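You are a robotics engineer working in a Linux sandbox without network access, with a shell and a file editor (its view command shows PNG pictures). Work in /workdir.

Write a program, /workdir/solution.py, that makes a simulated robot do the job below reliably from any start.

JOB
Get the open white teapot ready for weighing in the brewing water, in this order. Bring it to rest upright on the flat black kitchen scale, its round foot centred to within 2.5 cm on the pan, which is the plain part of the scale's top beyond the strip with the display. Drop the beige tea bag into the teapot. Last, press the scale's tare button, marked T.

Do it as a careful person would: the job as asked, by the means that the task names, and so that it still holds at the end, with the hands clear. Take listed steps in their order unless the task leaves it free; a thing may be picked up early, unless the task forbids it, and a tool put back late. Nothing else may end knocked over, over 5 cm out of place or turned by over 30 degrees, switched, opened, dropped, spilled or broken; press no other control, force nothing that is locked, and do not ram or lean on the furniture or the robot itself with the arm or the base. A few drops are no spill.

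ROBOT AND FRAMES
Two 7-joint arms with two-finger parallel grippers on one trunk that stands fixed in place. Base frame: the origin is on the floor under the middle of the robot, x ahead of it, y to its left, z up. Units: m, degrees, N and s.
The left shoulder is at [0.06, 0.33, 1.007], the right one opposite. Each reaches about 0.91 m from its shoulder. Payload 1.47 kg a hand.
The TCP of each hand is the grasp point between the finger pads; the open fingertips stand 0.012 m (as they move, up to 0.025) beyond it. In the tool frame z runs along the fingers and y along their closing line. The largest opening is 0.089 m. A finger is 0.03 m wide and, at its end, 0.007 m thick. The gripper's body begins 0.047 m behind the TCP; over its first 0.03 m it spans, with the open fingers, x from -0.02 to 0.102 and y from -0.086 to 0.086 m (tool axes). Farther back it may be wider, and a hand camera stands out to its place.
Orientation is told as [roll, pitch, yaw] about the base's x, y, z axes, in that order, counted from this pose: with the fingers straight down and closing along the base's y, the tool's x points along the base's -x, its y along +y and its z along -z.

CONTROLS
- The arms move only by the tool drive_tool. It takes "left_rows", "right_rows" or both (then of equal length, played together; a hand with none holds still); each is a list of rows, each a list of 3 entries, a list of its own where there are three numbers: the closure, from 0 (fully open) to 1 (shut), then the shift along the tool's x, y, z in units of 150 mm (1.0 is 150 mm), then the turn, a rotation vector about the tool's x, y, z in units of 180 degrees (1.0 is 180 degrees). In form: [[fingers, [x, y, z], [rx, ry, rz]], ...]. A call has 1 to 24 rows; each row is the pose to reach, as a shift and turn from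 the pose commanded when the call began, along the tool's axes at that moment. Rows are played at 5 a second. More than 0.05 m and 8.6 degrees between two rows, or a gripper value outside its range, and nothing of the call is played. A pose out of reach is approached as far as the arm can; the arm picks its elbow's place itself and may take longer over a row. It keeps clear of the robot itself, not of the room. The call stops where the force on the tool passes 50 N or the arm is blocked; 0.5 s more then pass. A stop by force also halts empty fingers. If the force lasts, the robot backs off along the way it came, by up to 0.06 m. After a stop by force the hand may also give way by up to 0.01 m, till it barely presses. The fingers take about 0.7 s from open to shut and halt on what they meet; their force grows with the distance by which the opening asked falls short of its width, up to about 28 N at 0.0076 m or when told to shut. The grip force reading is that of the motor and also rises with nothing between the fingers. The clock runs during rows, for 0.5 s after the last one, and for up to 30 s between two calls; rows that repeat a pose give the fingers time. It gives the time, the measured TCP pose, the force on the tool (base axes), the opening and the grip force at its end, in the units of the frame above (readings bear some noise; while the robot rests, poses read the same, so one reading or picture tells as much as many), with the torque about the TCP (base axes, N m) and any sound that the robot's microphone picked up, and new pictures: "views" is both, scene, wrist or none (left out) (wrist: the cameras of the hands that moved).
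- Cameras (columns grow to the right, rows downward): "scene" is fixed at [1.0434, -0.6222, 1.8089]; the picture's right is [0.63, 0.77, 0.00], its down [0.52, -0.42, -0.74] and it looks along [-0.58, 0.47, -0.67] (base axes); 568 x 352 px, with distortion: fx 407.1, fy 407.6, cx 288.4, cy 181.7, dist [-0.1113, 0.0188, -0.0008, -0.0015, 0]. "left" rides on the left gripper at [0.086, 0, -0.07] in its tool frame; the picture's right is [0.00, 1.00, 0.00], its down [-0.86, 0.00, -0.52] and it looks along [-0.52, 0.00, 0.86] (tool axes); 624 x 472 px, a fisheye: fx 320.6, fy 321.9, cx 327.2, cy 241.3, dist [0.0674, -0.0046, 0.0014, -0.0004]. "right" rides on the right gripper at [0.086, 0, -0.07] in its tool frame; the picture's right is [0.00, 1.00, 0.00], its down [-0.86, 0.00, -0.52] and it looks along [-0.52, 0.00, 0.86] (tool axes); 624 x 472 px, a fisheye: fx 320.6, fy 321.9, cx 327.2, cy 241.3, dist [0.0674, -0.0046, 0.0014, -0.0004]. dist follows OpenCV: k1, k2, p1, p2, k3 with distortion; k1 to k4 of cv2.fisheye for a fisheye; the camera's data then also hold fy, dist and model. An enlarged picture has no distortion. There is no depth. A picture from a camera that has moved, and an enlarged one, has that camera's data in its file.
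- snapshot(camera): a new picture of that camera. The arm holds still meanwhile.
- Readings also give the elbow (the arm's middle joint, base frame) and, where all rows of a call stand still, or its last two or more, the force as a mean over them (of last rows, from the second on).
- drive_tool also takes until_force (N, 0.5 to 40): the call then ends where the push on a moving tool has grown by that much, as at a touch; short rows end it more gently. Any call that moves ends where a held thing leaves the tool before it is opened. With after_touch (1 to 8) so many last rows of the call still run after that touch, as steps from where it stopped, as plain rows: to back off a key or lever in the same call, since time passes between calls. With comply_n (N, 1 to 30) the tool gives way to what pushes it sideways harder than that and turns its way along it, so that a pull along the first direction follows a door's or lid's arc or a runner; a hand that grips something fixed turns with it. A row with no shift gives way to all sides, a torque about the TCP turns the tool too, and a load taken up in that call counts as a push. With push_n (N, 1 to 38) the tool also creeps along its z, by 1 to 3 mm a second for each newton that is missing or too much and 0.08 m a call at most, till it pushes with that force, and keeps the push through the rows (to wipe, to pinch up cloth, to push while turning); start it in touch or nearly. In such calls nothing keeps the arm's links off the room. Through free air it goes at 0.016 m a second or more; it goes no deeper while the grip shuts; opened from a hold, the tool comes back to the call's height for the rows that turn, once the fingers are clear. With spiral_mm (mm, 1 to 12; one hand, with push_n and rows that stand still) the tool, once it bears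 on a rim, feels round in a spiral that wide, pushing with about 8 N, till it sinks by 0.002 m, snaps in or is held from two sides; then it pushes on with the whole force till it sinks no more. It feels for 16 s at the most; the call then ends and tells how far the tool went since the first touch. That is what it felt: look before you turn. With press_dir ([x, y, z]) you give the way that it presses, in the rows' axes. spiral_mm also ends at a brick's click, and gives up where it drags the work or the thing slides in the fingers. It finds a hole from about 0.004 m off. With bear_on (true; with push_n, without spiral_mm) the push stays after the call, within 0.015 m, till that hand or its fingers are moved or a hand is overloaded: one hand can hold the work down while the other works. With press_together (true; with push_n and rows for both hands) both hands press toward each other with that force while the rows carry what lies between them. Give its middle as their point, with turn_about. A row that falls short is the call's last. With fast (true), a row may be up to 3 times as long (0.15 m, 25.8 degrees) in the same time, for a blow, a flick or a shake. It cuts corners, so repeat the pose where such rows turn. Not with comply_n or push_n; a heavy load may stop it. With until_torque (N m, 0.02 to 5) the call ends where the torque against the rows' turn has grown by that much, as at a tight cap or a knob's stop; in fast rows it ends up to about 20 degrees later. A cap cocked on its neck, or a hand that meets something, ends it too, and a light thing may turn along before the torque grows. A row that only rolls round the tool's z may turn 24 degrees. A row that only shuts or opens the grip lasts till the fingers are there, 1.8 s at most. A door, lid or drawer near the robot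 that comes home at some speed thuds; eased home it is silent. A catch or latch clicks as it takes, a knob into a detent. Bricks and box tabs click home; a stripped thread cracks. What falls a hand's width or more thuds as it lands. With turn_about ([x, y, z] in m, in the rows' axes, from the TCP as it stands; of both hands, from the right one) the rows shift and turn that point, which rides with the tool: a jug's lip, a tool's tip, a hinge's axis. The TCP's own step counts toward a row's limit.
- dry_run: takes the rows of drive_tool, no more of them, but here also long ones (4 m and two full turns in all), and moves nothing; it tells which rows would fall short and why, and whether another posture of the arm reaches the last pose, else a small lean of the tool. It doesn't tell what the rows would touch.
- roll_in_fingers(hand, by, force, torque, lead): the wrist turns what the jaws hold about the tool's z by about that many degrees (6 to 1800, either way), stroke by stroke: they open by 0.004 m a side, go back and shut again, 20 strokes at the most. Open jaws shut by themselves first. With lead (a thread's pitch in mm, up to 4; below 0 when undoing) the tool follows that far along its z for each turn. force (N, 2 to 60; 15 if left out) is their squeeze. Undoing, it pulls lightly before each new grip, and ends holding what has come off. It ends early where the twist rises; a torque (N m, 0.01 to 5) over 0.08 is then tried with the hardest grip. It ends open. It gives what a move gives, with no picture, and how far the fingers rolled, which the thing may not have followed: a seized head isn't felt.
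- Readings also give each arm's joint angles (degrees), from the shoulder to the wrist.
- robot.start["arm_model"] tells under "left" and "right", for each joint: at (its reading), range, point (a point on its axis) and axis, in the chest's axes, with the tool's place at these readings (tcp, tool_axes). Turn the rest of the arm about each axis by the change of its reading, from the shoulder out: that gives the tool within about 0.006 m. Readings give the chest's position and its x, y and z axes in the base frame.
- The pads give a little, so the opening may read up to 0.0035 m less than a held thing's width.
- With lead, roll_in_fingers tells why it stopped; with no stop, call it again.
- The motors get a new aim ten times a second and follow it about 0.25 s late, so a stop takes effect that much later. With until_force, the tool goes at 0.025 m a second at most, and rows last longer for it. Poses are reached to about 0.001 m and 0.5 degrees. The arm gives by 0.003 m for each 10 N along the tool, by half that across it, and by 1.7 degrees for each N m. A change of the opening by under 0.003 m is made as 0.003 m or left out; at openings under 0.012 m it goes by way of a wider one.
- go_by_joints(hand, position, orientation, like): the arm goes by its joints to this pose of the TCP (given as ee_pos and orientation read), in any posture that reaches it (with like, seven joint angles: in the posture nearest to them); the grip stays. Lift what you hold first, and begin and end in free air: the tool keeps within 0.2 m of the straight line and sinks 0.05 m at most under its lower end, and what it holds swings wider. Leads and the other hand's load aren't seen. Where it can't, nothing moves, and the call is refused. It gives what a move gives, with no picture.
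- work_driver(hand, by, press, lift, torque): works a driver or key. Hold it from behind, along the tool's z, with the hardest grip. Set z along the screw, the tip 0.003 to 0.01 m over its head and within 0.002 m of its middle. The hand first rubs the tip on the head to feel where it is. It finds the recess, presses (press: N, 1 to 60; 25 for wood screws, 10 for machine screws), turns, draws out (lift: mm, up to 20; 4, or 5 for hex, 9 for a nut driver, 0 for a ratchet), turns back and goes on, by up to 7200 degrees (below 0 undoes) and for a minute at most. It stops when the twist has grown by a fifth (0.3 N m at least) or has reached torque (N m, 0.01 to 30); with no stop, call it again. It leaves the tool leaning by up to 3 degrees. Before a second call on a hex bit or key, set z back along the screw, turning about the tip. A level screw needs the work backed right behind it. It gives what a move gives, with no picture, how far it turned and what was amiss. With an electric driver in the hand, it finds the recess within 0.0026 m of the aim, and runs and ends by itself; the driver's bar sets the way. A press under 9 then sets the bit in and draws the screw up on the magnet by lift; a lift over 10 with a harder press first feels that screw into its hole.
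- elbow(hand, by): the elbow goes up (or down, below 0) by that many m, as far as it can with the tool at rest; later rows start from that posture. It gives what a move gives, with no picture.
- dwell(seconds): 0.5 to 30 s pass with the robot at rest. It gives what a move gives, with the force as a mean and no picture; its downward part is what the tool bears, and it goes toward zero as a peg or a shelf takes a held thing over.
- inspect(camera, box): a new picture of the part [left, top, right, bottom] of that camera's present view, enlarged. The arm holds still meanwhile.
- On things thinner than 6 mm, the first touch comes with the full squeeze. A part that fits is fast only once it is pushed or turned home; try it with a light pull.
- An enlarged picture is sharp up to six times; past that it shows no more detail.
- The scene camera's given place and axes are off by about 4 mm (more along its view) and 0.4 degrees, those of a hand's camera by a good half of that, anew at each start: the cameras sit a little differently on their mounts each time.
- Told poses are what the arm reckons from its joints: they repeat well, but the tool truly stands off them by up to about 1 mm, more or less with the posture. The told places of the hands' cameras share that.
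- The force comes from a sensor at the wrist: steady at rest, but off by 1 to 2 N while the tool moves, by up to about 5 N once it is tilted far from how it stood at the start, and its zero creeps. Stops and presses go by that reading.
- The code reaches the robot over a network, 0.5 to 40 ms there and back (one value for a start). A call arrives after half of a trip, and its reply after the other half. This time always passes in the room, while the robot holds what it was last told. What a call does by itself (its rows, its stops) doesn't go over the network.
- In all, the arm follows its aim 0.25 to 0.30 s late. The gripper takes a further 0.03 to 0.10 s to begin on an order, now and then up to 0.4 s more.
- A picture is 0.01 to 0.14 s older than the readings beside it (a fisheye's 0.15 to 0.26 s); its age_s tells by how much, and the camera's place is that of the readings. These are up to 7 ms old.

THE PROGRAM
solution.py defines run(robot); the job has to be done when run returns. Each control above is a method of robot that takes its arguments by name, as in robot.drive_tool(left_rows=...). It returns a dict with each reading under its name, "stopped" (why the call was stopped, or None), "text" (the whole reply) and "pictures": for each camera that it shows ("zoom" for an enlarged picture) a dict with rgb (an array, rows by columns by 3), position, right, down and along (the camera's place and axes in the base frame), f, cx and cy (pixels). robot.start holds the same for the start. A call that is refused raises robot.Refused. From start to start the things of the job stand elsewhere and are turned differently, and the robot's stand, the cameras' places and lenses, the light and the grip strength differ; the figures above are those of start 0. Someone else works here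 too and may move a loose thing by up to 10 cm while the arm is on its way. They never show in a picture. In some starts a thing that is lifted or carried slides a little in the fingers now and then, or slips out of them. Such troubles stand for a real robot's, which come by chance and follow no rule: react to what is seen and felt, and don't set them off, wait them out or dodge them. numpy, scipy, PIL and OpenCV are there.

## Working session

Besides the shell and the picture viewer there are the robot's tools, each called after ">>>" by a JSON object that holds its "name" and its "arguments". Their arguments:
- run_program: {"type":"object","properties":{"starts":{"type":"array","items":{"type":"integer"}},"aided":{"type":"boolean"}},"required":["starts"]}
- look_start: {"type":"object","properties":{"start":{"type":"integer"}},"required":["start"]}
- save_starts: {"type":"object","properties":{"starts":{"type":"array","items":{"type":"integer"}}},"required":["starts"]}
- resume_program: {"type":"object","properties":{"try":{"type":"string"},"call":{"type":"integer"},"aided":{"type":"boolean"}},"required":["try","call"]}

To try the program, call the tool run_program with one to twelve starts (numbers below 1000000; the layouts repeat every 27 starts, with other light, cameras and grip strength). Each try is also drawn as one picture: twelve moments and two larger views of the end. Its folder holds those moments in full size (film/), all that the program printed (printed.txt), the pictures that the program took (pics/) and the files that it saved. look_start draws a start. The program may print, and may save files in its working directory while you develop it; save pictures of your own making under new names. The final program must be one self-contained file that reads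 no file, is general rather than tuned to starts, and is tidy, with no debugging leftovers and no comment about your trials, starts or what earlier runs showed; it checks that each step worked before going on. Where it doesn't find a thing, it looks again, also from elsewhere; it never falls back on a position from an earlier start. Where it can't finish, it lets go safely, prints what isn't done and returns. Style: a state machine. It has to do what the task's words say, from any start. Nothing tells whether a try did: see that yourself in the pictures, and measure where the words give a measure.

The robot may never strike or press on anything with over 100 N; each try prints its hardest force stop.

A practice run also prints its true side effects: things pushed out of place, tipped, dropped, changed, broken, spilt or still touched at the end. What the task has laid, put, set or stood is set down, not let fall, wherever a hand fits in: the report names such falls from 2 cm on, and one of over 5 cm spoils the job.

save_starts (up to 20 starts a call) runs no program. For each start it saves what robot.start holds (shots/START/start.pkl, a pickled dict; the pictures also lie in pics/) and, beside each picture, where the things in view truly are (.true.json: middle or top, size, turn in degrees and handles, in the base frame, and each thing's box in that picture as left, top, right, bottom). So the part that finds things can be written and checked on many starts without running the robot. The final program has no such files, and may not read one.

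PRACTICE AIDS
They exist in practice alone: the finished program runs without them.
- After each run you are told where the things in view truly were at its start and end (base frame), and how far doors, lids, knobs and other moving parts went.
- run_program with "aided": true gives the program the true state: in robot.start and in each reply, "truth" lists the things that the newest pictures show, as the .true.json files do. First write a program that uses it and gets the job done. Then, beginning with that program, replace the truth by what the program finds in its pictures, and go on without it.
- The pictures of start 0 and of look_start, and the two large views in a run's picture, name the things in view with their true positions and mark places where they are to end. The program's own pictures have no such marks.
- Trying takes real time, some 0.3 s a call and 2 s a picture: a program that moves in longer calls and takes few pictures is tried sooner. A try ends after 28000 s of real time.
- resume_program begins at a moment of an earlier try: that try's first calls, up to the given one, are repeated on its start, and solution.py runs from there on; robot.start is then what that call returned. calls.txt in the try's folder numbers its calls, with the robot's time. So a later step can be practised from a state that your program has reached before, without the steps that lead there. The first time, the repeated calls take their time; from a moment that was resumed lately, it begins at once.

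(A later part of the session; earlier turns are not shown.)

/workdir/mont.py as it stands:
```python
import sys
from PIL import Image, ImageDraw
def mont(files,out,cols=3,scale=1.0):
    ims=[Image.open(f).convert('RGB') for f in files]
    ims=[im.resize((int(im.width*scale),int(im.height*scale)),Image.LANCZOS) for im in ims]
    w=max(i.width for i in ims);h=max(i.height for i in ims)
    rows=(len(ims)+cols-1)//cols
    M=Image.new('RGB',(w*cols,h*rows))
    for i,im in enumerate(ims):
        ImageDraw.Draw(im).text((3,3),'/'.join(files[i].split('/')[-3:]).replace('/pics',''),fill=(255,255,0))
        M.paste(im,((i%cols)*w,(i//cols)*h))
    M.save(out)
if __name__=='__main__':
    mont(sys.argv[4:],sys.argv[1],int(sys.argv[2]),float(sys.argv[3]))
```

View /workdir/pics/ends23.png

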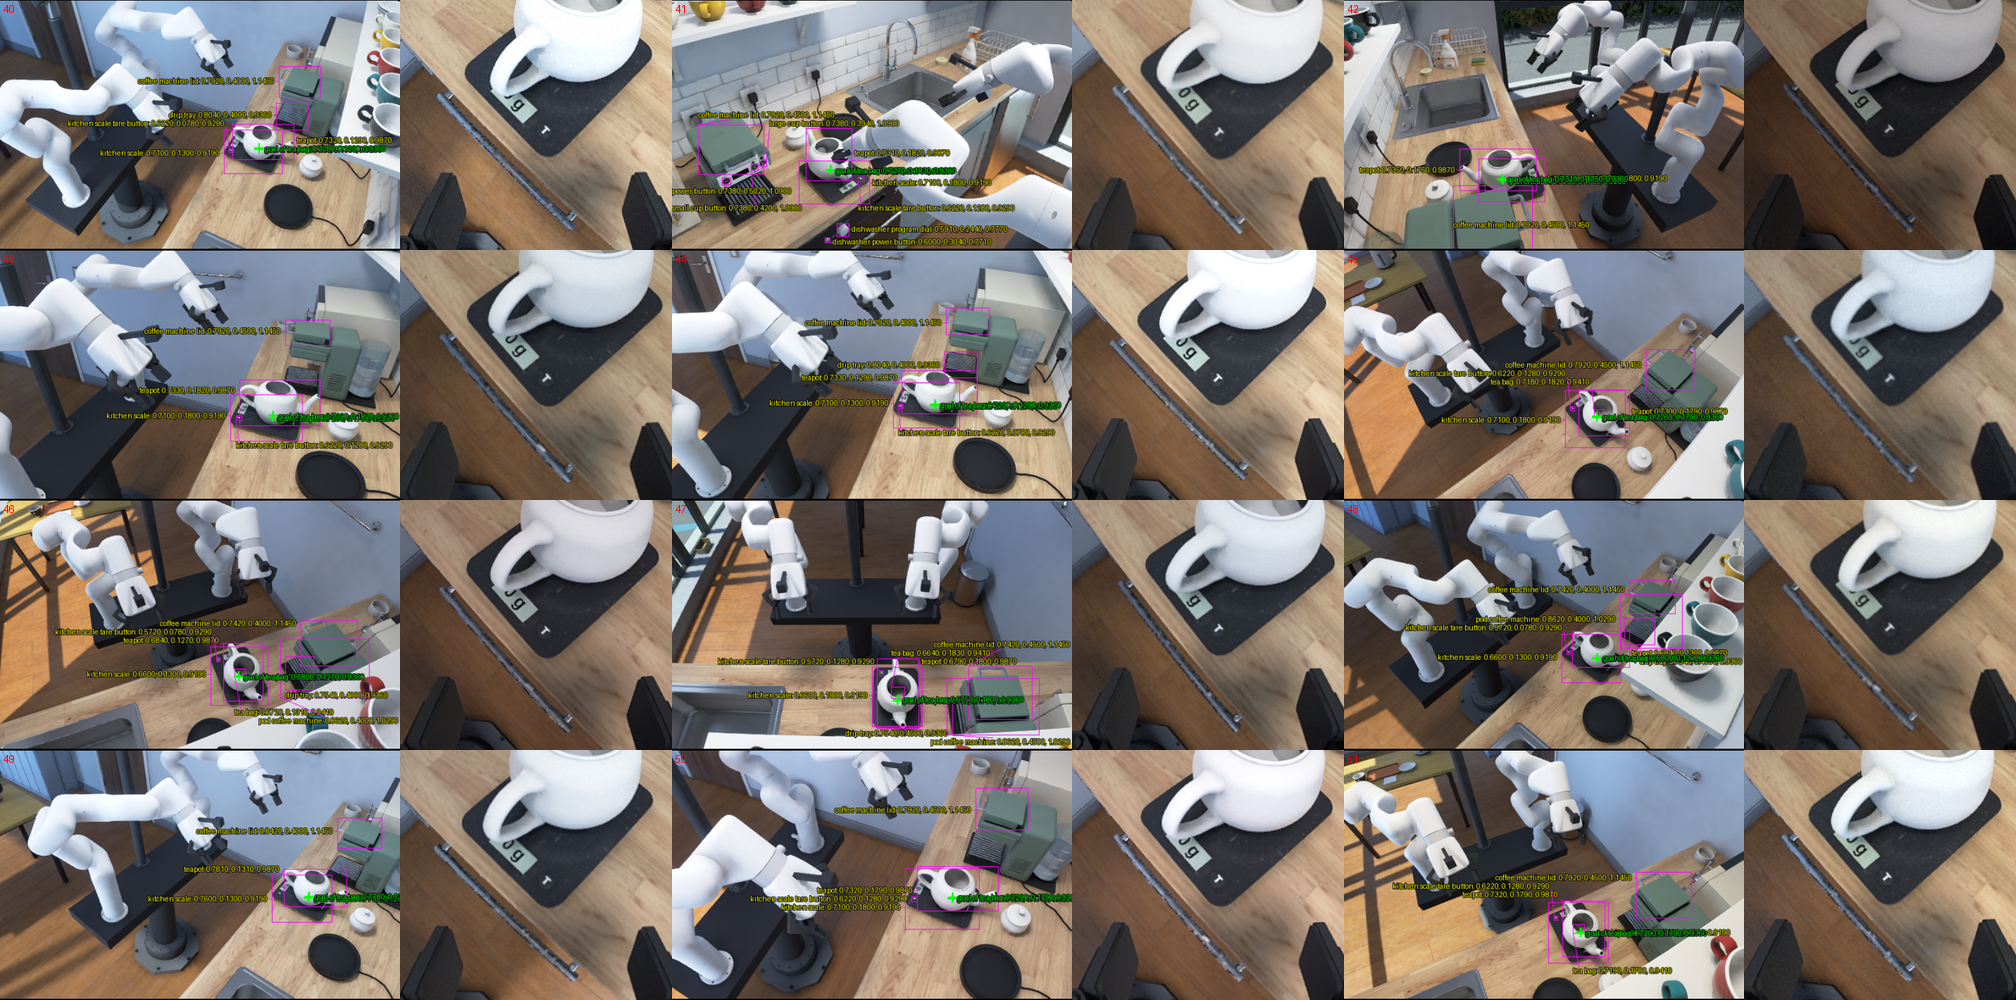

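>>> {"name": "run_program", "arguments": {"starts": [1024,1025,999,1000,1001,1002,1003,1004,1005,1006,1007,1008]}}

```text
start 1024: the program ran to its end; ended at 125 s after 89 calls; force stops 0; side effects: none; picture: runs/024_start1024/film.png
truly, at the start (base frame, m): teapot middle [0.624, -0.077, 0.969], turned -180.0 degrees; kitchen scale pan top [0.678, 0.179, 0.928], turned -92.0 degrees; tea bag middle [0.6, 0.37, 0.915]; teapot top [0.62, -0.077, 0.918], turned -180.0 degrees; kitchen scale tare button middle [0.572, 0.128, 0.929], slid to -0.0 (shut 0.0, open 0.002)
truly, at the end (base frame, m): teapot middle [0.683, 0.179, 0.987], turned -179.0 degrees; kitchen scale pan top [0.678, 0.179, 0.928], turned -92.0 degrees; tea bag middle [0.671, 0.185, 0.941]; teapot top [0.68, 0.179, 0.936], turned -179.0 degrees; kitchen scale tare button middle [0.572, 0.128, 0.929], slid to -0.0 (shut 0.0, open 0.002); large cup button middle [0.688, 0.394, 1.09], slid to -0.0 (shut 0.0, open 0.002); small cup button middle [0.688, 0.42, 1.09], slid to -0.0 (shut 0.0, open 0.002); coffee machine lid middle [0.742, 0.45, 1.145], turned to -0.0 degrees (shut 0.0, open 100.0); kitchen scale middle [0.66, 0.18, 0.919], turned -92.0 degrees; power button middle [0.688, 0.502, 1.09], slid to -0.0 (shut 0.0, open 0.002); drip tray middle [0.754, 0.45, 0.936], turned -90.0 degrees; pod coffee machine middle [0.862, 0.45, 1.029], turned -90.0 degrees
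truly, parts that move: kitchen scale tare button slides from 0 (shut) to 2 (open) mm: -0 at the start, -0 to 1.5 on the way, -0 at the end; large cup button slides from 0 (shut) to 2 (open) mm: -0 at the start, -0 to -0 on the way, -0 at the end; small cup button slides from 0 (shut) to 2 (open) mm: -0 at the start, -0 to -0 on the way, -0 at the end; coffee machine lid turns from 0 (shut) to 100 (open) degrees: -0 at the start, -0 to -0 on the way, -0 at the end; power button slides from 0 (shut) to 2 (open) mm: -0 at the start, -0 to -0 on the way, -0 at the end; dishwasher program dial turns from 0 (shut) to 240 (open) degrees: 0 at the start, 0 to 0 on the way, 0 at the end; microwave power dial turns from 0 (shut) to 180 (open) degrees: 180 at the start, 180 to 180 on the way, 180 at the end; microwave timer dial turns from 0 (shut) to 300 (open) degrees: 0 at the start, 0 to 0 on the way, 0 at the end
Done: teapot centred on the scale; tea bag in the teapot; tare pressed

start 1025: the program ran to its end; ended at 130 s after 95 calls; force stops 0; side effects: none; picture: runs/024_start1025/film.png
truly, at the start (base frame, m): teapot middle [0.674, -0.123, 0.969], turned -180.0 degrees; kitchen scale pan top [0.728, 0.129, 0.928], turned -92.0 degrees; tea bag middle [0.65, 0.32, 0.915]; kitchen scale tare button middle [0.622, 0.078, 0.929], slid to -0.0 (shut 0.0, open 0.002)
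truly, at the end (base frame, m): teapot middle [0.73, 0.132, 0.987], turned 180.0 degrees; kitchen scale pan top [0.728, 0.129, 0.928], turned -92.0 degrees; tea bag middle [0.715, 0.139, 0.941]; teapot top [0.727, 0.132, 0.936], turned 180.0 degrees; kitchen scale tare button middle [0.622, 0.078, 0.929], slid to -0.0 (shut 0.0, open 0.002); large cup button middle [0.738, 0.344, 1.09], slid to -0.0 (shut 0.0, open 0.002); small cup button middle [0.738, 0.37, 1.09], slid to -0.0 (shut 0.0, open 0.002); power button middle [0.738, 0.452, 1.09], slid to -0.0 (shut 0.0, open 0.002); coffee machine lid middle [0.792, 0.4, 1.145], turned to -0.0 degrees (shut 0.0, open 100.0); kitchen scale middle [0.71, 0.13, 0.919], turned -92.0 degrees; drip tray middle [0.804, 0.4, 0.936], turned -90.0 degrees; dishwasher program dial middle [0.591, 0.194, 0.777], turned to 0.0 degrees (shut 0.0, open 240.0)
truly, parts that move: kitchen scale tare button slides from 0 (shut) to 2 (open) mm: -0 at the start, -0 to 1.5 on the way, -0 at the end; large cup button slides from 0 (shut) to 2 (open) mm: -0 at the start, -0 to -0 on the way, -0 at the end; small cup button slides from 0 (shut) to 2 (open) mm: -0 at the start, -0 to -0 on the way, -0 at the end; power button slides from 0 (shut) to 2 (open) mm: -0 at the start, -0 to -0 on the way, -0 at the end; coffee machine lid turns from 0 (shut) to 100 (open) degrees: -0 at the start, -0 to -0 on the way, -0 at the end; dishwasher program dial turns from 0 (shut) to 240 (open) degrees: 0 at the start, 0 to 0 on the way, 0 at the end; microwave power dial turns from 0 (shut) to 180 (open) degrees: 180 at the start, 180 to 180 on the way, 180 at the end; microwave timer dial turns from 0 (shut) to 300 (open) degrees: 0 at the start, 0 to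 0 on the way, 0 at the end
Done: teapot centred on the scale; tea bag in the teapot; tare pressed

start 999: the program ran to its end; ended at 130 s after 89 calls; force stops 0; side effects: none; picture: runs/024_start999/film.png
truly, at the start (base frame, m): teapot middle [0.719, -0.074, 0.969], turned -180.0 degrees; kitchen scale pan top [0.778, 0.129, 0.928], turned -92.0 degrees; tea bag middle [0.7, 0.32, 0.915]; kitchen scale tare button middle [0.672, 0.078, 0.929], slid to -0.0 (shut 0.0, open 0.002)
truly, at the end (base frame, m): teapot middle [0.784, 0.128, 0.987], turned 179.0 degrees; kitchen scale pan top [0.778, 0.129, 0.928], turned -92.0 degrees; tea bag middle [0.774, 0.132, 0.941]; teapot top [0.78, 0.128, 0.936], turned 179.0 degrees; kitchen scale tare button middle [0.672, 0.078, 0.929], slid to -0.0 (shut 0.0, open 0.002); large cup button middle [0.788, 0.344, 1.09], slid to -0.0 (shut 0.0, open 0.002); small cup button middle [0.788, 0.37, 1.09], slid to -0.0 (shut 0.0, open 0.002); power button middle [0.788, 0.452, 1.09], slid to -0.0 (shut 0.0, open 0.002); coffee machine lid middle [0.842, 0.4, 1.145], turned to -0.0 degrees (shut 0.0, open 100.0); kitchen scale middle [0.76, 0.13, 0.919], turned -92.0 degrees; dishwasher program dial middle [0.641, 0.194, 0.777], turned to 0.0 degrees (shut 0.0, open 240.0)
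truly, parts that move: kitchen scale tare button slides from 0 (shut) to 2 (open) mm: -0 at the start, -0 to 1.6 on the way, -0 at the end; large cup button slides from 0 (shut) to 2 (open) mm: -0 at the start, -0 to -0 on the way, -0 at the end; small cup button slides from 0 (shut) to 2 (open) mm: -0 at the start, -0 to -0 on the way, -0 at the end; power button slides from 0 (shut) to 2 (open) mm: -0 at the start, -0 to -0 on the way, -0 at the end; coffee machine lid turns from 0 (shut) to 100 (open) degrees: -0 at the start, -0 to -0 on the way, -0 at the end; dishwasher program dial turns from 0 (shut) to 240 (open) degrees: 0 at the start, 0 to 0 on the way, 0 at the end; microwave power dial turns from 0 (shut) to 180 (open) degrees: 180 at the start, 180 to 180 on the way, 180 at the end; microwave timer dial turns from 0 (shut) to 300 (open) degrees: 0 at the start, 0 to 0 on the way, 0 at the end
Done: teapot centred on the scale; tea bag in the teapot; tare pressed

start 1000: the program ran to its end; ended at 135 s after 96 calls; force stops 0; side effects: none; picture: runs/024_start1000/film.png
truly, at the start (base frame, m): teapot middle [0.622, -0.117, 0.969], turned -180.0 degrees; kitchen scale pan top [0.678, 0.129, 0.928], turned -92.0 degrees; tea bag middle [0.6, 0.32, 0.915]; kitchen scale tare button middle [0.572, 0.078, 0.929], slid to -0.0 (shut 0.0, open 0.002); large cup button middle [0.688, 0.344, 1.09], slid to -0.0 (shut 0.0, open 0.002); small cup button middle [0.688, 0.37, 1.09], slid to -0.0 (shut 0.0, open 0.002); kitchen scale middle [0.66, 0.13, 0.919], turned -92.0 degrees
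truly, at the end (base frame, m): teapot middle [0.682, 0.129, 0.987], turned 178.0 degrees; kitchen scale pan top [0.678, 0.129, 0.928], turned -92.0 degrees; tea bag middle [0.668, 0.135, 0.941]; teapot top [0.679, 0.129, 0.936], turned 178.0 degrees; kitchen scale tare button middle [0.572, 0.078, 0.929], slid to -0.0 (shut 0.0, open 0.002); large cup button middle [0.688, 0.344, 1.09], slid to -0.0 (shut 0.0, open 0.002); small cup button middle [0.688, 0.37, 1.09], slid to -0.0 (shut 0.0, open 0.002); coffee machine lid middle [0.742, 0.4, 1.145], turned to -0.0 degrees (shut 0.0, open 100.0); power button middle [0.688, 0.452, 1.09], slid to -0.0 (shut 0.0, open 0.002); kitchen scale middle [0.66, 0.13, 0.919], turned -92.0 degrees; drip tray middle [0.754, 0.4, 0.936], turned -90.0 degrees; pod coffee machine middle [0.862, 0.4, 1.029], turned -90.0 degrees
truly, parts that move: kitchen scale tare button slides from 0 (shut) to 2 (open) mm: -0 at the start, -0 to 0.9 on the way, -0 at the end; large cup button slides from 0 (shut) to 2 (open) mm: -0 at the start, -0 to -0 on the way, -0 at the end; small cup button slides from 0 (shut) to 2 (open) mm: -0 at the start, -0 to -0 on the way, -0 at the end; coffee machine lid turns from 0 (shut) to 100 (open) degrees: -0 at the start, -0 to -0 on the way, -0 at the end; power button slides from 0 (shut) to 2 (open) mm: -0 at the start, -0 to -0 on the way, -0 at the end; dishwasher program dial turns from 0 (shut) to 240 (open) degrees: 0 at the start, 0 to 0 on the way, 0 at the end; microwave power dial turns from 0 (shut) to 180 (open) degrees: 180 at the start, 180 to 180 on the way, 180 at the end; microwave timer dial turns from 0 (shut) to 300 (open) degrees: 0 at the start, 0 to 0 on the way, 0 at the end
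Done: teapot centred on the scale; tea bag in the teapot; tare pressed

start 1001: the program ran to its end; ended at 124 s after 89 calls; force stops 0; side effects: none; picture: runs/024_start1001/film.png
truly, at the start (base frame, m): teapot middle [0.667, -0.07, 0.969], turned -180.0 degrees; kitchen scale pan top [0.728, 0.179, 0.928], turned -92.0 degrees; tea bag middle [0.65, 0.37, 0.915]; kitchen scale tare button middle [0.622, 0.128, 0.929], slid to -0.0 (shut 0.0, open 0.002)
truly, at the end (base frame, m): teapot middle [0.734, 0.178, 0.987], turned -179.0 degrees; kitchen scale pan top [0.728, 0.179, 0.928], turned -92.0 degrees; tea bag middle [0.727, 0.184, 0.941]; teapot top [0.73, 0.178, 0.936], turned -179.0 degrees; kitchen scale tare button middle [0.622, 0.128, 0.929], slid to -0.0 (shut 0.0, open 0.002); large cup button middle [0.738, 0.394, 1.09], slid to -0.0 (shut 0.0, open 0.002); small cup button middle [0.738, 0.42, 1.09], slid to -0.0 (shut 0.0, open 0.002); kitchen scale middle [0.71, 0.18, 0.919], turned -92.0 degrees; coffee machine lid middle [0.792, 0.45, 1.145], turned to -0.0 degrees (shut 0.0, open 100.0); power button middle [0.738, 0.502, 1.09], slid to -0.0 (shut 0.0, open 0.002); dishwasher program dial middle [0.591, 0.244, 0.777], turned to 0.0 degrees (shut 0.0, open 240.0)
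truly, parts that move: kitchen scale tare button slides from 0 (shut) to 2 (open) mm: -0 at the start, -0 to 1.2 on the way, -0 at the end; large cup button slides from 0 (shut) to 2 (open) mm: -0 at the start, -0 to -0 on the way, -0 at the end; small cup button slides from 0 (shut) to 2 (open) mm: -0 at the start, -0 to -0 on the way, -0 at the end; coffee machine lid turns from 0 (shut) to 100 (open) degrees: -0 at the start, -0 to -0 on the way, -0 at the end; power button slides from 0 (shut) to 2 (open) mm: -0 at the start, -0 to -0 on the way, -0 at the end; dishwasher program dial turns from 0 (shut) to 240 (open) degrees: 0 at the start, 0 to 0 on the way, 0 at the end; microwave power dial turns from 0 (shut) to 180 (open) degrees: 180 at the start, 180 to 180 on the way, 180 at the end; microwave timer dial turns from 0 (shut) to 300 (open) degrees: 0 at the start, 0 to 0 on the way, 0 at the end
Done: teapot centred on the scale; tea bag in the teapot; tare pressed

start 1002: the program ran to its end; ended at 174 s after 121 calls; force stops 0; side effects: none; picture: runs/024_start1002/film.png
truly, at the start (base frame, m): teapot middle [0.72, -0.161, 0.969], turned -180.0 degrees; kitchen scale pan top [0.778, 0.13, 0.928], turned -92.0 degrees; tea bag middle [0.7, 0.32, 0.915]; kitchen scale tare button middle [0.672, 0.078, 0.929], slid to -0.0 (shut 0.0, open 0.002)
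truly, at the end (base frame, m): teapot middle [0.781, 0.131, 0.987], turned 180.0 degrees; kitchen scale pan top [0.778, 0.13, 0.928], turned -92.0 degrees; tea bag middle [0.769, 0.134, 0.941]; teapot top [0.777, 0.131, 0.936], turned 180.0 degrees; kitchen scale tare button middle [0.672, 0.078, 0.929], slid to -0.0 (shut 0.0, open 0.002); large cup button middle [0.788, 0.344, 1.09], slid to -0.0 (shut 0.0, open 0.002); small cup button middle [0.788, 0.37, 1.09], slid to -0.0 (shut 0.0, open 0.002); power button middle [0.788, 0.452, 1.09], slid to -0.0 (shut 0.0, open 0.002); coffee machine lid middle [0.842, 0.4, 1.145], turned to -0.0 degrees (shut 0.0, open 100.0); kitchen scale middle [0.76, 0.13, 0.919], turned -92.0 degrees; dishwasher program dial middle [0.641, 0.194, 0.777], turned to 0.0 degrees (shut 0.0, open 240.0)
truly, parts that move: kitchen scale tare button slides from 0 (shut) to 2 (open) mm: -0 at the start, -0 to 1.3 on the way, -0 at the end; large cup button slides from 0 (shut) to 2 (open) mm: -0 at the start, -0 to -0 on the way, -0 at the end; small cup button slides from 0 (shut) to 2 (open) mm: -0 at the start, -0 to -0 on the way, -0 at the end; power button slides from 0 (shut) to 2 (open) mm: -0 at the start, -0 to -0 on the way, -0 at the end; coffee machine lid turns from 0 (shut) to 100 (open) degrees: -0 at the start, -0 to -0 on the way, -0 at the end; dishwasher program dial turns from 0 (shut) to 240 (open) degrees: 0 at the start, 0 to 0 on the way, 0 at the end; microwave power dial turns from 0 (shut) to 180 (open) degrees: 180 at the start, 180 to 180 on the way, 180 at the end; microwave timer dial turns from 0 (shut) to 300 (open) degrees: 0 at the start, 0 to 0 on the way, 0 at the end
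Done: teapot centred on the scale; tea bag in the teapot; tare pressed

start 1003: the program ran to its end; ended at 144 s after 97 calls; force stops 0; side effects: none; picture: runs/024_start1003/film.png
truly, at the start (base frame, m): teapot middle [0.668, -0.191, 0.969], turned -180.0 degrees; kitchen scale pan top [0.728, 0.13, 0.928], turned -92.0 degrees; tea bag middle [0.65, 0.32, 0.915]; kitchen scale tare button middle [0.622, 0.078, 0.929], slid to -0.0 (shut 0.0, open 0.002)
truly, at the end (base frame, m): teapot middle [0.732, 0.131, 0.987], turned 178.0 degrees; kitchen scale pan top [0.728, 0.13, 0.928], turned -92.0 degrees; tea bag middle [0.715, 0.128, 0.941]; teapot top [0.729, 0.131, 0.936], turned 178.0 degrees; kitchen scale tare button middle [0.622, 0.078, 0.929], slid to -0.0 (shut 0.0, open 0.002); large cup button middle [0.738, 0.344, 1.09], slid to -0.0 (shut 0.0, open 0.002); small cup button middle [0.738, 0.37, 1.09], slid to -0.0 (shut 0.0, open 0.002); power button middle [0.738, 0.452, 1.09], slid to -0.0 (shut 0.0, open 0.002); coffee machine lid middle [0.792, 0.4, 1.145], turned to -0.0 degrees (shut 0.0, open 100.0); kitchen scale middle [0.71, 0.13, 0.919], turned -92.0 degrees; drip tray middle [0.804, 0.4, 0.936], turned -90.0 degrees; dishwasher program dial middle [0.591, 0.194, 0.777], turned to 0.0 degrees (shut 0.0, open 240.0)
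truly, parts that move: kitchen scale tare button slides from 0 (shut) to 2 (open) mm: -0 at the start, -0 to 1.3 on the way, -0 at the end; large cup button slides from 0 (shut) to 2 (open) mm: -0 at the start, -0 to -0 on the way, -0 at the end; small cup button slides from 0 (shut) to 2 (open) mm: -0 at the start, -0 to -0 on the way, -0 at the end; power button slides from 0 (shut) to 2 (open) mm: -0 at the start, -0 to -0 on the way, -0 at the end; coffee machine lid turns from 0 (shut) to 100 (open) degrees: -0 at the start, -0 to -0 on the way, -0 at the end; dishwasher program dial turns from 0 (shut) to 240 (open) degrees: 0 at the start, 0 to 0 on the way, 0 at the end; microwave power dial turns from 0 (shut) to 180 (open) degrees: 180 at the start, 180 to 180 on the way, 180 at the end; microwave timer dial turns from 0 (shut) to 300 (open) degrees: 0 at the start, 0 to 0 on the way, 0 at the end
Done: teapot centred on the scale; tea bag in the teapot; tare pressed

start 1004: the program ran to its end; ended at 162 s after 116 calls; force stops 0; side effects: none; picture: runs/024_start1004/film.png
truly, at the start (base frame, m): teapot middle [0.674, -0.016, 0.969], turned -180.0 degrees; kitchen scale pan top [0.728, 0.18, 0.928], turned -92.0 degrees; tea bag middle [0.65, 0.37, 0.915]; kitchen scale tare button middle [0.622, 0.128, 0.929], slid to -0.0 (shut 0.0, open 0.002)
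truly, at the end (base frame, m): teapot middle [0.733, 0.179, 0.987], turned -179.0 degrees; kitchen scale pan top [0.728, 0.18, 0.928], turned -92.0 degrees; tea bag middle [0.72, 0.18, 0.941]; teapot top [0.729, 0.179, 0.936], turned -179.0 degrees; kitchen scale tare button middle [0.622, 0.128, 0.929], slid to -0.0 (shut 0.0, open 0.002); large cup button middle [0.738, 0.394, 1.09], slid to -0.0 (shut 0.0, open 0.002); small cup button middle [0.738, 0.42, 1.09], slid to -0.0 (shut 0.0, open 0.002); kitchen scale middle [0.71, 0.18, 0.919], turned -92.0 degrees; coffee machine lid middle [0.792, 0.45, 1.145], turned to -0.0 degrees (shut 0.0, open 100.0); power button middle [0.738, 0.502, 1.09], slid to -0.0 (shut 0.0, open 0.002); dishwasher program dial middle [0.591, 0.244, 0.777], turned to 0.0 degrees (shut 0.0, open 240.0)
truly, parts that move: kitchen scale tare button slides from 0 (shut) to 2 (open) mm: -0 at the start, -0 to 0.9 on the way, -0 at the end; large cup button slides from 0 (shut) to 2 (open) mm: -0 at the start, -0 to -0 on the way, -0 at the end; small cup button slides from 0 (shut) to 2 (open) mm: -0 at the start, -0 to -0 on the way, -0 at the end; coffee machine lid turns from 0 (shut) to 100 (open) degrees: -0 at the start, -0 to -0 on the way, -0 at the end; power button slides from 0 (shut) to 2 (open) mm: -0 at the start, -0 to -0 on the way, -0 at the end; dishwasher program dial turns from 0 (shut) to 240 (open) degrees: 0 at the start, 0 to 0 on the way, 0 at the end; microwave power dial turns from 0 (shut) to 180 (open) degrees: 180 at the start, 180 to 180 on the way, 180 at the end; microwave timer dial turns from 0 (shut) to 300 (open) degrees: 0 at the start, 0 to 0 on the way, 0 at the end
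Trouble in carry_pot: the teapot doesn't hang in the fingers
Done: teapot centred on the scale; tea bag in the teapot; tare pressed

start 1005: the program ran to its end; ended at 126 s after 89 calls; force stops 0; side effects: none; picture: runs/024_start1005/film.png
truly, at the start (base frame, m): teapot middle [0.62, -0.045, 0.969], turned -180.0 degrees; kitchen scale pan top [0.678, 0.18, 0.928], turned -92.0 degrees; tea bag middle [0.6, 0.37, 0.915]; kitchen scale tare button middle [0.572, 0.128, 0.929], slid to -0.0 (shut 0.0, open 0.002)
truly, at the end (base frame, m): teapot middle [0.682, 0.181, 0.987], turned -180.0 degrees; kitchen scale pan top [0.678, 0.18, 0.928], turned -92.0 degrees; tea bag middle [0.673, 0.193, 0.941]; teapot top [0.679, 0.181, 0.936], turned -180.0 degrees; kitchen scale tare button middle [0.572, 0.128, 0.929], slid to -0.0 (shut 0.0, open 0.002); large cup button middle [0.688, 0.394, 1.09], slid to -0.0 (shut 0.0, open 0.002); small cup button middle [0.688, 0.42, 1.09], slid to -0.0 (shut 0.0, open 0.002); coffee machine lid middle [0.742, 0.45, 1.145], turned to -0.0 degrees (shut 0.0, open 100.0); kitchen scale middle [0.66, 0.18, 0.919], turned -92.0 degrees; power button middle [0.688, 0.502, 1.09], slid to -0.0 (shut 0.0, open 0.002); drip tray middle [0.754, 0.45, 0.936], turned -90.0 degrees; pod coffee machine middle [0.862, 0.45, 1.029], turned -90.0 degrees
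truly, parts that move: kitchen scale tare button slides from 0 (shut) to 2 (open) mm: -0 at the start, -0 to 1.5 on the way, -0 at the end; large cup button slides from 0 (shut) to 2 (open) mm: -0 at the start, -0 to -0 on the way, -0 at the end; small cup button slides from 0 (shut) to 2 (open) mm: -0 at the start, -0 to -0 on the way, -0 at the end; coffee machine lid turns from 0 (shut) to 100 (open) degrees: -0 at the start, -0 to -0 on the way, -0 at the end; power button slides from 0 (shut) to 2 (open) mm: -0 at the start, -0 to -0 on the way, -0 at the end; dishwasher program dial turns from 0 (shut) to 240 (open) degrees: 0 at the start, 0 to 0 on the way, 0 at the end; microwave power dial turns from 0 (shut) to 180 (open) degrees: 180 at the start, 180 to 180 on the way, 180 at the end; microwave timer dial turns from 0 (shut) to 300 (open) degrees: 0 at the start, 0 to 0 on the way, 0 at the end
Done: teapot centred on the scale; tea bag in the teapot; tare pressed

start 1006: the program ran to its end; ended at 169 s after 121 calls; force stops 0; side effects: none; picture: runs/024_start1006/film.png
truly, at the start (base frame, m): teapot middle [0.669, -0.175, 0.969], turned -180.0 degrees; kitchen scale pan top [0.728, 0.18, 0.928], turned -92.0 degrees; tea bag middle [0.65, 0.37, 0.915]; kitchen scale tare button middle [0.622, 0.128, 0.929], slid to -0.0 (shut 0.0, open 0.002)
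truly, at the end (base frame, m): teapot middle [0.732, 0.183, 0.987], turned -179.0 degrees; kitchen scale pan top [0.728, 0.18, 0.928], turned -92.0 degrees; tea bag middle [0.723, 0.181, 0.941]; teapot top [0.728, 0.183, 0.936], turned -179.0 degrees; kitchen scale tare button middle [0.622, 0.128, 0.929], slid to -0.0 (shut 0.0, open 0.002); large cup button middle [0.738, 0.394, 1.09], slid to -0.0 (shut 0.0, open 0.002); small cup button middle [0.738, 0.42, 1.09], slid to -0.0 (shut 0.0, open 0.002); kitchen scale middle [0.71, 0.18, 0.919], turned -92.0 degrees; coffee machine lid middle [0.792, 0.45, 1.145], turned to -0.0 degrees (shut 0.0, open 100.0); power button middle [0.738, 0.502, 1.09], slid to -0.0 (shut 0.0, open 0.002); dishwasher program dial middle [0.591, 0.244, 0.777], turned to 0.0 degrees (shut 0.0, open 240.0)
truly, parts that move: kitchen scale tare button slides from 0 (shut) to 2 (open) mm: -0 at the start, -0 to 1.5 on the way, -0 at the end; large cup button slides from 0 (shut) to 2 (open) mm: -0 at the start, -0 to -0 on the way, -0 at the end; small cup button slides from 0 (shut) to 2 (open) mm: -0 at the start, -0 to -0 on the way, -0 at the end; coffee machine lid turns from 0 (shut) to 100 (open) degrees: -0 at the start, -0 to -0 on the way, -0 at the end; power button slides from 0 (shut) to 2 (open) mm: -0 at the start, -0 to -0 on the way, -0 at the end; dishwasher program dial turns from 0 (shut) to 240 (open) degrees: 0 at the start, 0 to 0 on the way, 0 at the end; microwave power dial turns from 0 (shut) to 180 (open) degrees: 180 at the start, 180 to 180 on the way, 180 at the end; microwave timer dial turns from 0 (shut) to 300 (open) degrees: 0 at the start, 0 to 0 on the way, 0 at the end
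Done: teapot centred on the scale; tea bag in the teapot; tare pressed

start 1007: the program ran to its end; ended at 122 s after 89 calls; force stops 0; side effects: none; picture: runs/024_start1007/film.png
truly, at the start (base frame, m): teapot middle [0.673, -0.05, 0.969], turned -180.0 degrees; kitchen scale pan top [0.728, 0.13, 0.928], turned -92.0 degrees; tea bag middle [0.65, 0.32, 0.915]; kitchen scale tare button middle [0.622, 0.078, 0.929], slid to -0.0 (shut 0.0, open 0.002)
truly, at the end (base frame, m): teapot middle [0.735, 0.131, 0.987], turned 180.0 degrees; kitchen scale pan top [0.728, 0.13, 0.928], turned -92.0 degrees; tea bag middle [0.722, 0.133, 0.941]; teapot top [0.731, 0.131, 0.936], turned 180.0 degrees; kitchen scale tare button middle [0.622, 0.078, 0.929], slid to -0.0 (shut 0.0, open 0.002); large cup button middle [0.738, 0.344, 1.09], slid to -0.0 (shut 0.0, open 0.002); small cup button middle [0.738, 0.37, 1.09], slid to -0.0 (shut 0.0, open 0.002); coffee machine lid middle [0.792, 0.4, 1.145], turned to -0.0 degrees (shut 0.0, open 100.0); power button middle [0.738, 0.452, 1.09], slid to -0.0 (shut 0.0, open 0.002); kitchen scale middle [0.71, 0.13, 0.919], turned -92.0 degrees; drip tray middle [0.804, 0.4, 0.936], turned -90.0 degrees; dishwasher program dial middle [0.591, 0.194, 0.777], turned to 0.0 degrees (shut 0.0, open 240.0)
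truly, parts that move: kitchen scale tare button slides from 0 (shut) to 2 (open) mm: -0 at the start, -0 to 1.1 on the way, -0 at the end; large cup button slides from 0 (shut) to 2 (open) mm: -0 at the start, -0 to -0 on the way, -0 at the end; small cup button slides from 0 (shut) to 2 (open) mm: -0 at the start, -0 to -0 on the way, -0 at the end; coffee machine lid turns from 0 (shut) to 100 (open) degrees: -0 at the start, -0 to -0 on the way, -0 at the end; power button slides from 0 (shut) to 2 (open) mm: -0 at the start, -0 to -0 on the way, -0 at the end; dishwasher program dial turns from 0 (shut) to 240 (open) degrees: 0 at the start, 0 to 0 on the way, 0 at the end; microwave power dial turns from 0 (shut) to 180 (open) degrees: 180 at the start, 180 to 180 on the way, 180 at the end; microwave timer dial turns from 0 (shut) to 300 (open) degrees: 0 at the start, 0 to 0 on the way, 0 at the end
Done: teapot centred on the scale; tea bag in the teapot; tare pressed

start 1008: the program ran to its end; ended at 129 s after 89 calls; force stops 0; side effects: none; picture: runs/024_start1008/film.png
truly, at the start (base frame, m): teapot middle [0.625, -0.055, 0.969], turned -180.0 degrees; kitchen scale pan top [0.678, 0.129, 0.928], turned -92.0 degrees; tea bag middle [0.6, 0.32, 0.915]; kitchen scale tare button middle [0.572, 0.078, 0.929], slid to -0.0 (shut 0.0, open 0.002)
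truly, at the end (base frame, m): teapot middle [0.683, 0.132, 0.987], turned 179.0 degrees; kitchen scale pan top [0.678, 0.129, 0.928], turned -92.0 degrees; tea bag middle [0.671, 0.138, 0.941]; teapot top [0.679, 0.132, 0.936], turned 179.0 degrees; kitchen scale tare button middle [0.572, 0.078, 0.929], slid to -0.0 (shut 0.0, open 0.002); large cup button middle [0.688, 0.344, 1.09], slid to -0.0 (shut 0.0, open 0.002); small cup button middle [0.688, 0.37, 1.09], slid to -0.0 (shut 0.0, open 0.002); coffee machine lid middle [0.742, 0.4, 1.145], turned to -0.0 degrees (shut 0.0, open 100.0); power button middle [0.688, 0.452, 1.09], slid to -0.0 (shut 0.0, open 0.002); kitchen scale middle [0.66, 0.13, 0.919], turned -92.0 degrees; drip tray middle [0.754, 0.4, 0.936], turned -90.0 degrees; pod coffee machine middle [0.862, 0.4, 1.029], turned -90.0 degrees
truly, parts that move: kitchen scale tare button slides from 0 (shut) to 2 (open) mm: -0 at the start, -0 to 0.6 on the way, -0 at the end; large cup button slides from 0 (shut) to 2 (open) mm: -0 at the start, -0 to -0 on the way, -0 at the end; small cup button slides from 0 (shut) to 2 (open) mm: -0 at the start, -0 to -0 on the way, -0 at the end; coffee machine lid turns from 0 (shut) to 100 (open) degrees: -0 at the start, -0 to -0 on the way, -0 at the end; power button slides from 0 (shut) to 2 (open) mm: -0 at the start, -0 to -0 on the way, -0 at the end; dishwasher program dial turns from 0 (shut) to 240 (open) degrees: 0 at the start, 0 to 0 on the way, 0 at the end; microwave power dial turns from 0 (shut) to 180 (open) degrees: 180 at the start, 180 to 180 on the way, 180 at the end; microwave timer dial turns from 0 (shut) to 300 (open) degrees: 0 at the start, 0 to 0 on the way, 0 at the end
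Done: teapot centred on the scale; tea bag in the teapot; tare pressed
```

```bash
cd /workdir && ls runs/024_start1004 runs/024_start1004/pics | tr '\n' ' '; echo; sed -n 18,50p runs/024_start1004/calls.txt | cut -c1-200; python - <<'E'
import difflib
def seq(r): return [l.split()[-1] if False else ' '.join(w for w in l.split() if w.isalpha() or '_' in w)[:40] for l in open(f'/workdir/runs/{r}/calls.txt')]
base=seq('024_start1005')
for r in ('023_start51','024_start1025','024_start1000','024_start1003'):
    s=seq(r); print(r,[(t,i1,j1,j2) for t,i1,i2,j1,j2 in difflib.SequenceMatcher(None,base,s,autojunk=False).get_opcodes() if t!='equal'])
E
```

```text
runs/024_start1004: calls.txt film film.png pics printed.txt solution.py  runs/024_start1004/pics: 000_left.json 000_left.png 000_right.json 000_right.png 000_scene.json 000_scene.png 008_left.json 008_left.png 012_right.json 012_right.png 017_left.json 017_left.png 020_left.json 020_left.png 029_left.json 029_left.png 041_left.json 041_left.png 045_right.json 045_right.png 050_left.json 050_left.png 053_left.json 053_left.png 062_left.json 062_left.png 065_left.json 065_left.png 070_right.json 070_right.png 072_left.json 072_left.png 085_left.json 085_left.png 089_left.json 089_left.png 093_left.json 093_left.png 097_left.json 097_left.png 106_left.json 106_left.png 110_left.json 110_left.png 120_left.json 120_left.png 126_right.json 126_right.png 136_right.json 136_right.png 
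18 26.8 s drive_tool
19 29.5 s drive_tool
20 30.7 s drive_tool
21 32.5 s drive_tool
22 33.7 s drive_tool
23 34.8 s dwell
24 34.8 s snapshot
25 35.9 s dwell
26 37.3 s drive_tool
27 38.9 s drive_tool
28 40.8 s drive_tool
29 41.9 s drive_tool
30 43.5 s drive_tool
31 47.1 s drive_tool
32 47.9 s drive_tool
33 49.0 s dwell
34 49.0 s snapshot
35 52.3 s drive_tool
36 53.4 s dwell
37 53.4 s snapshot
38 55.6 s drive_tool
39 59.2 s drive_tool
40 60.3 s dwell
41 60.3 s snapshot
42 62.4 s drive_tool
43 63.5 s dwell
44 63.5 s snapshot
45 66.5 s drive_tool
46 69.3 s drive_tool
47 70.4 s drive_tool
48 72.2 s drive_tool
49 73.5 s drive_tool
50 74.7 s dwell
023_start51 [('insert', 3, 3, 10)]
024_start1025 [('insert', 18, 18, 26), ('delete', 22, 30, 30)]
024_start1000 [('insert', 3, 3, 10)]
024_start1003 [('insert', 10, 10, 18)]
```

View /workdir/runs/024_start1004/film.png

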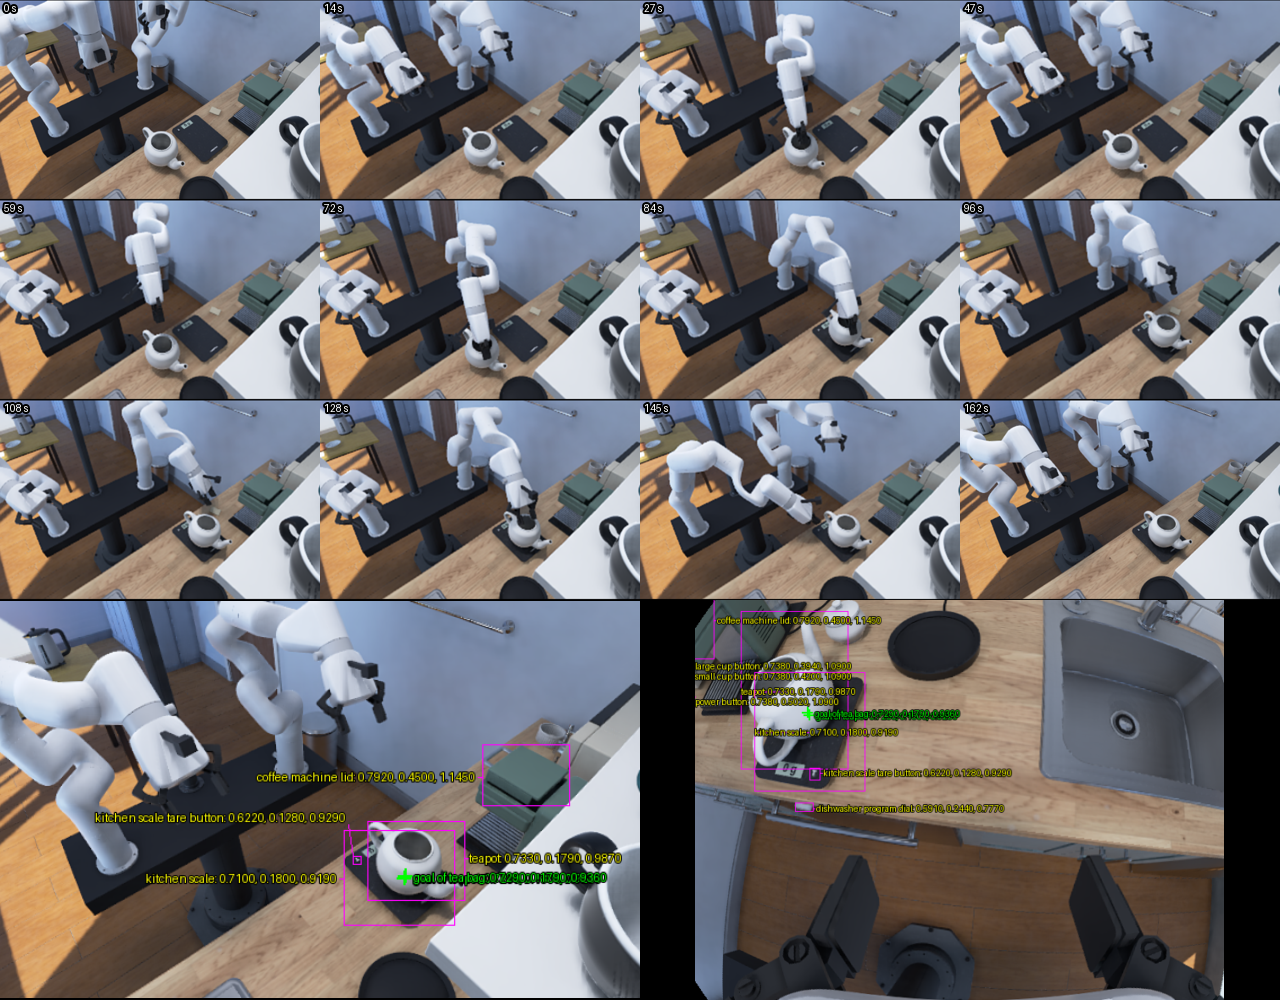

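```bash
cd /workdir && ls runs/024_start1025/pics/*.png runs/023_start51/pics/*.png runs/024_start1000/pics/*.png runs/024_start1003/pics/*.png | awk -F/ '{a[$2]=a[$2]" "$4} END{for(k in a)print k,a[k]}'; sed -n 1,30p runs/024_start1025/calls.txt | tr '\n' ';'; echo; sed -n 1,24p runs/023_start51/calls.txt | tr '\n' ';'
python - <<'E'
import glob,sys
sys.path.insert(0,'/workdir')
from mont import mont
fs=[]
for r,idx in (('024_start1025',(5,6,7,8)),('023_start51',(3,4,5,6)),('024_start1000',(3,4,5,6))):
    p=sorted(glob.glob(f'runs/{r}/pics/*.png')); fs+=[p[i] for i in idx]
mont(fs,'pics/extra.png',4,0.72)
E
```

```text
024_start1025  000_left.png 000_right.png 000_scene.png 008_left.png 012_right.png 017_left.png 020_left.png 024_left.png 027_left.png 031_left.png 040_left.png 044_right.png 047_left.png 059_left.png 063_left.png 067_left.png 071_left.png 081_left.png 084_left.png 095_left.png 102_right.png 111_right.png
023_start51  000_left.png 000_right.png 000_scene.png 008_left.png 012_right.png 017_left.png 020_left.png 025_left.png 028_left.png 037_left.png 041_left.png 045_right.png 048_left.png 060_left.png 064_left.png 068_left.png 072_left.png 082_left.png 085_left.png 096_left.png 103_right.png 112_right.png
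024_start1000  000_left.png 000_right.png 000_scene.png 008_left.png 012_right.png 017_left.png 020_left.png 025_left.png 029_left.png 038_left.png 041_left.png 046_right.png 048_left.png 061_left.png 064_left.png 069_left.png 073_left.png 083_left.png 086_left.png 097_left.png 103_right.png 113_right.png
024_start1003  000_left.png 000_right.png 000_scene.png 008_left.png 012_right.png 017_right.png 021_right.png 027_left.png 031_left.png 040_left.png 043_left.png 048_right.png 050_left.png 063_left.png 067_left.png 071_left.png 075_left.png 085_left.png 088_left.png 099_left.png 106_right.png 115_right.png
1 4.0 s go_by_joints;2 7.2 s go_by_joints;3 7.9 s drive_tool;4 8.6 s drive_tool;5 9.4 s drive_tool;6 10.5 s dwell;7 10.5 s snapshot;8 13.9 s drive_tool;9 15.1 s dwell;10 15.1 s snapshot;11 17.3 s drive_tool;12 21.8 s drive_tool;13 22.9 s dwell;14 22.9 s snapshot;15 24.4 s drive_tool;16 25.5 s dwell;17 25.6 s snapshot;18 27.8 s drive_tool;19 28.9 s dwell;20 28.9 s snapshot;21 30.4 s drive_tool;22 31.5 s dwell;23 31.5 s snapshot;24 33.6 s drive_tool;25 34.7 s dwell;26 34.8 s snapshot;27 36.4 s drive_tool;28 39.2 s drive_tool;29 40.3 s drive_tool;30 42.1 s drive_tool;
1 4.0 s go_by_joints;2 7.2 s go_by_joints;3 8.0 s drive_tool;4 8.8 s drive_tool;5 9.5 s drive_tool;6 10.6 s dwell;7 10.7 s snapshot;8 14.1 s drive_tool;9 15.2 s dwell;10 15.2 s snapshot;11 17.5 s drive_tool;12 21.1 s drive_tool;13 22.2 s dwell;14 22.2 s snapshot;15 23.7 s drive_tool;16 24.8 s dwell;17 24.8 s snapshot;18 27.1 s drive_tool;19 28.1 s drive_tool;20 29.2 s dwell;21 29.2 s snapshot;22 30.5 s drive_tool;23 31.6 s dwell;24 31.7 s snapshot;
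```

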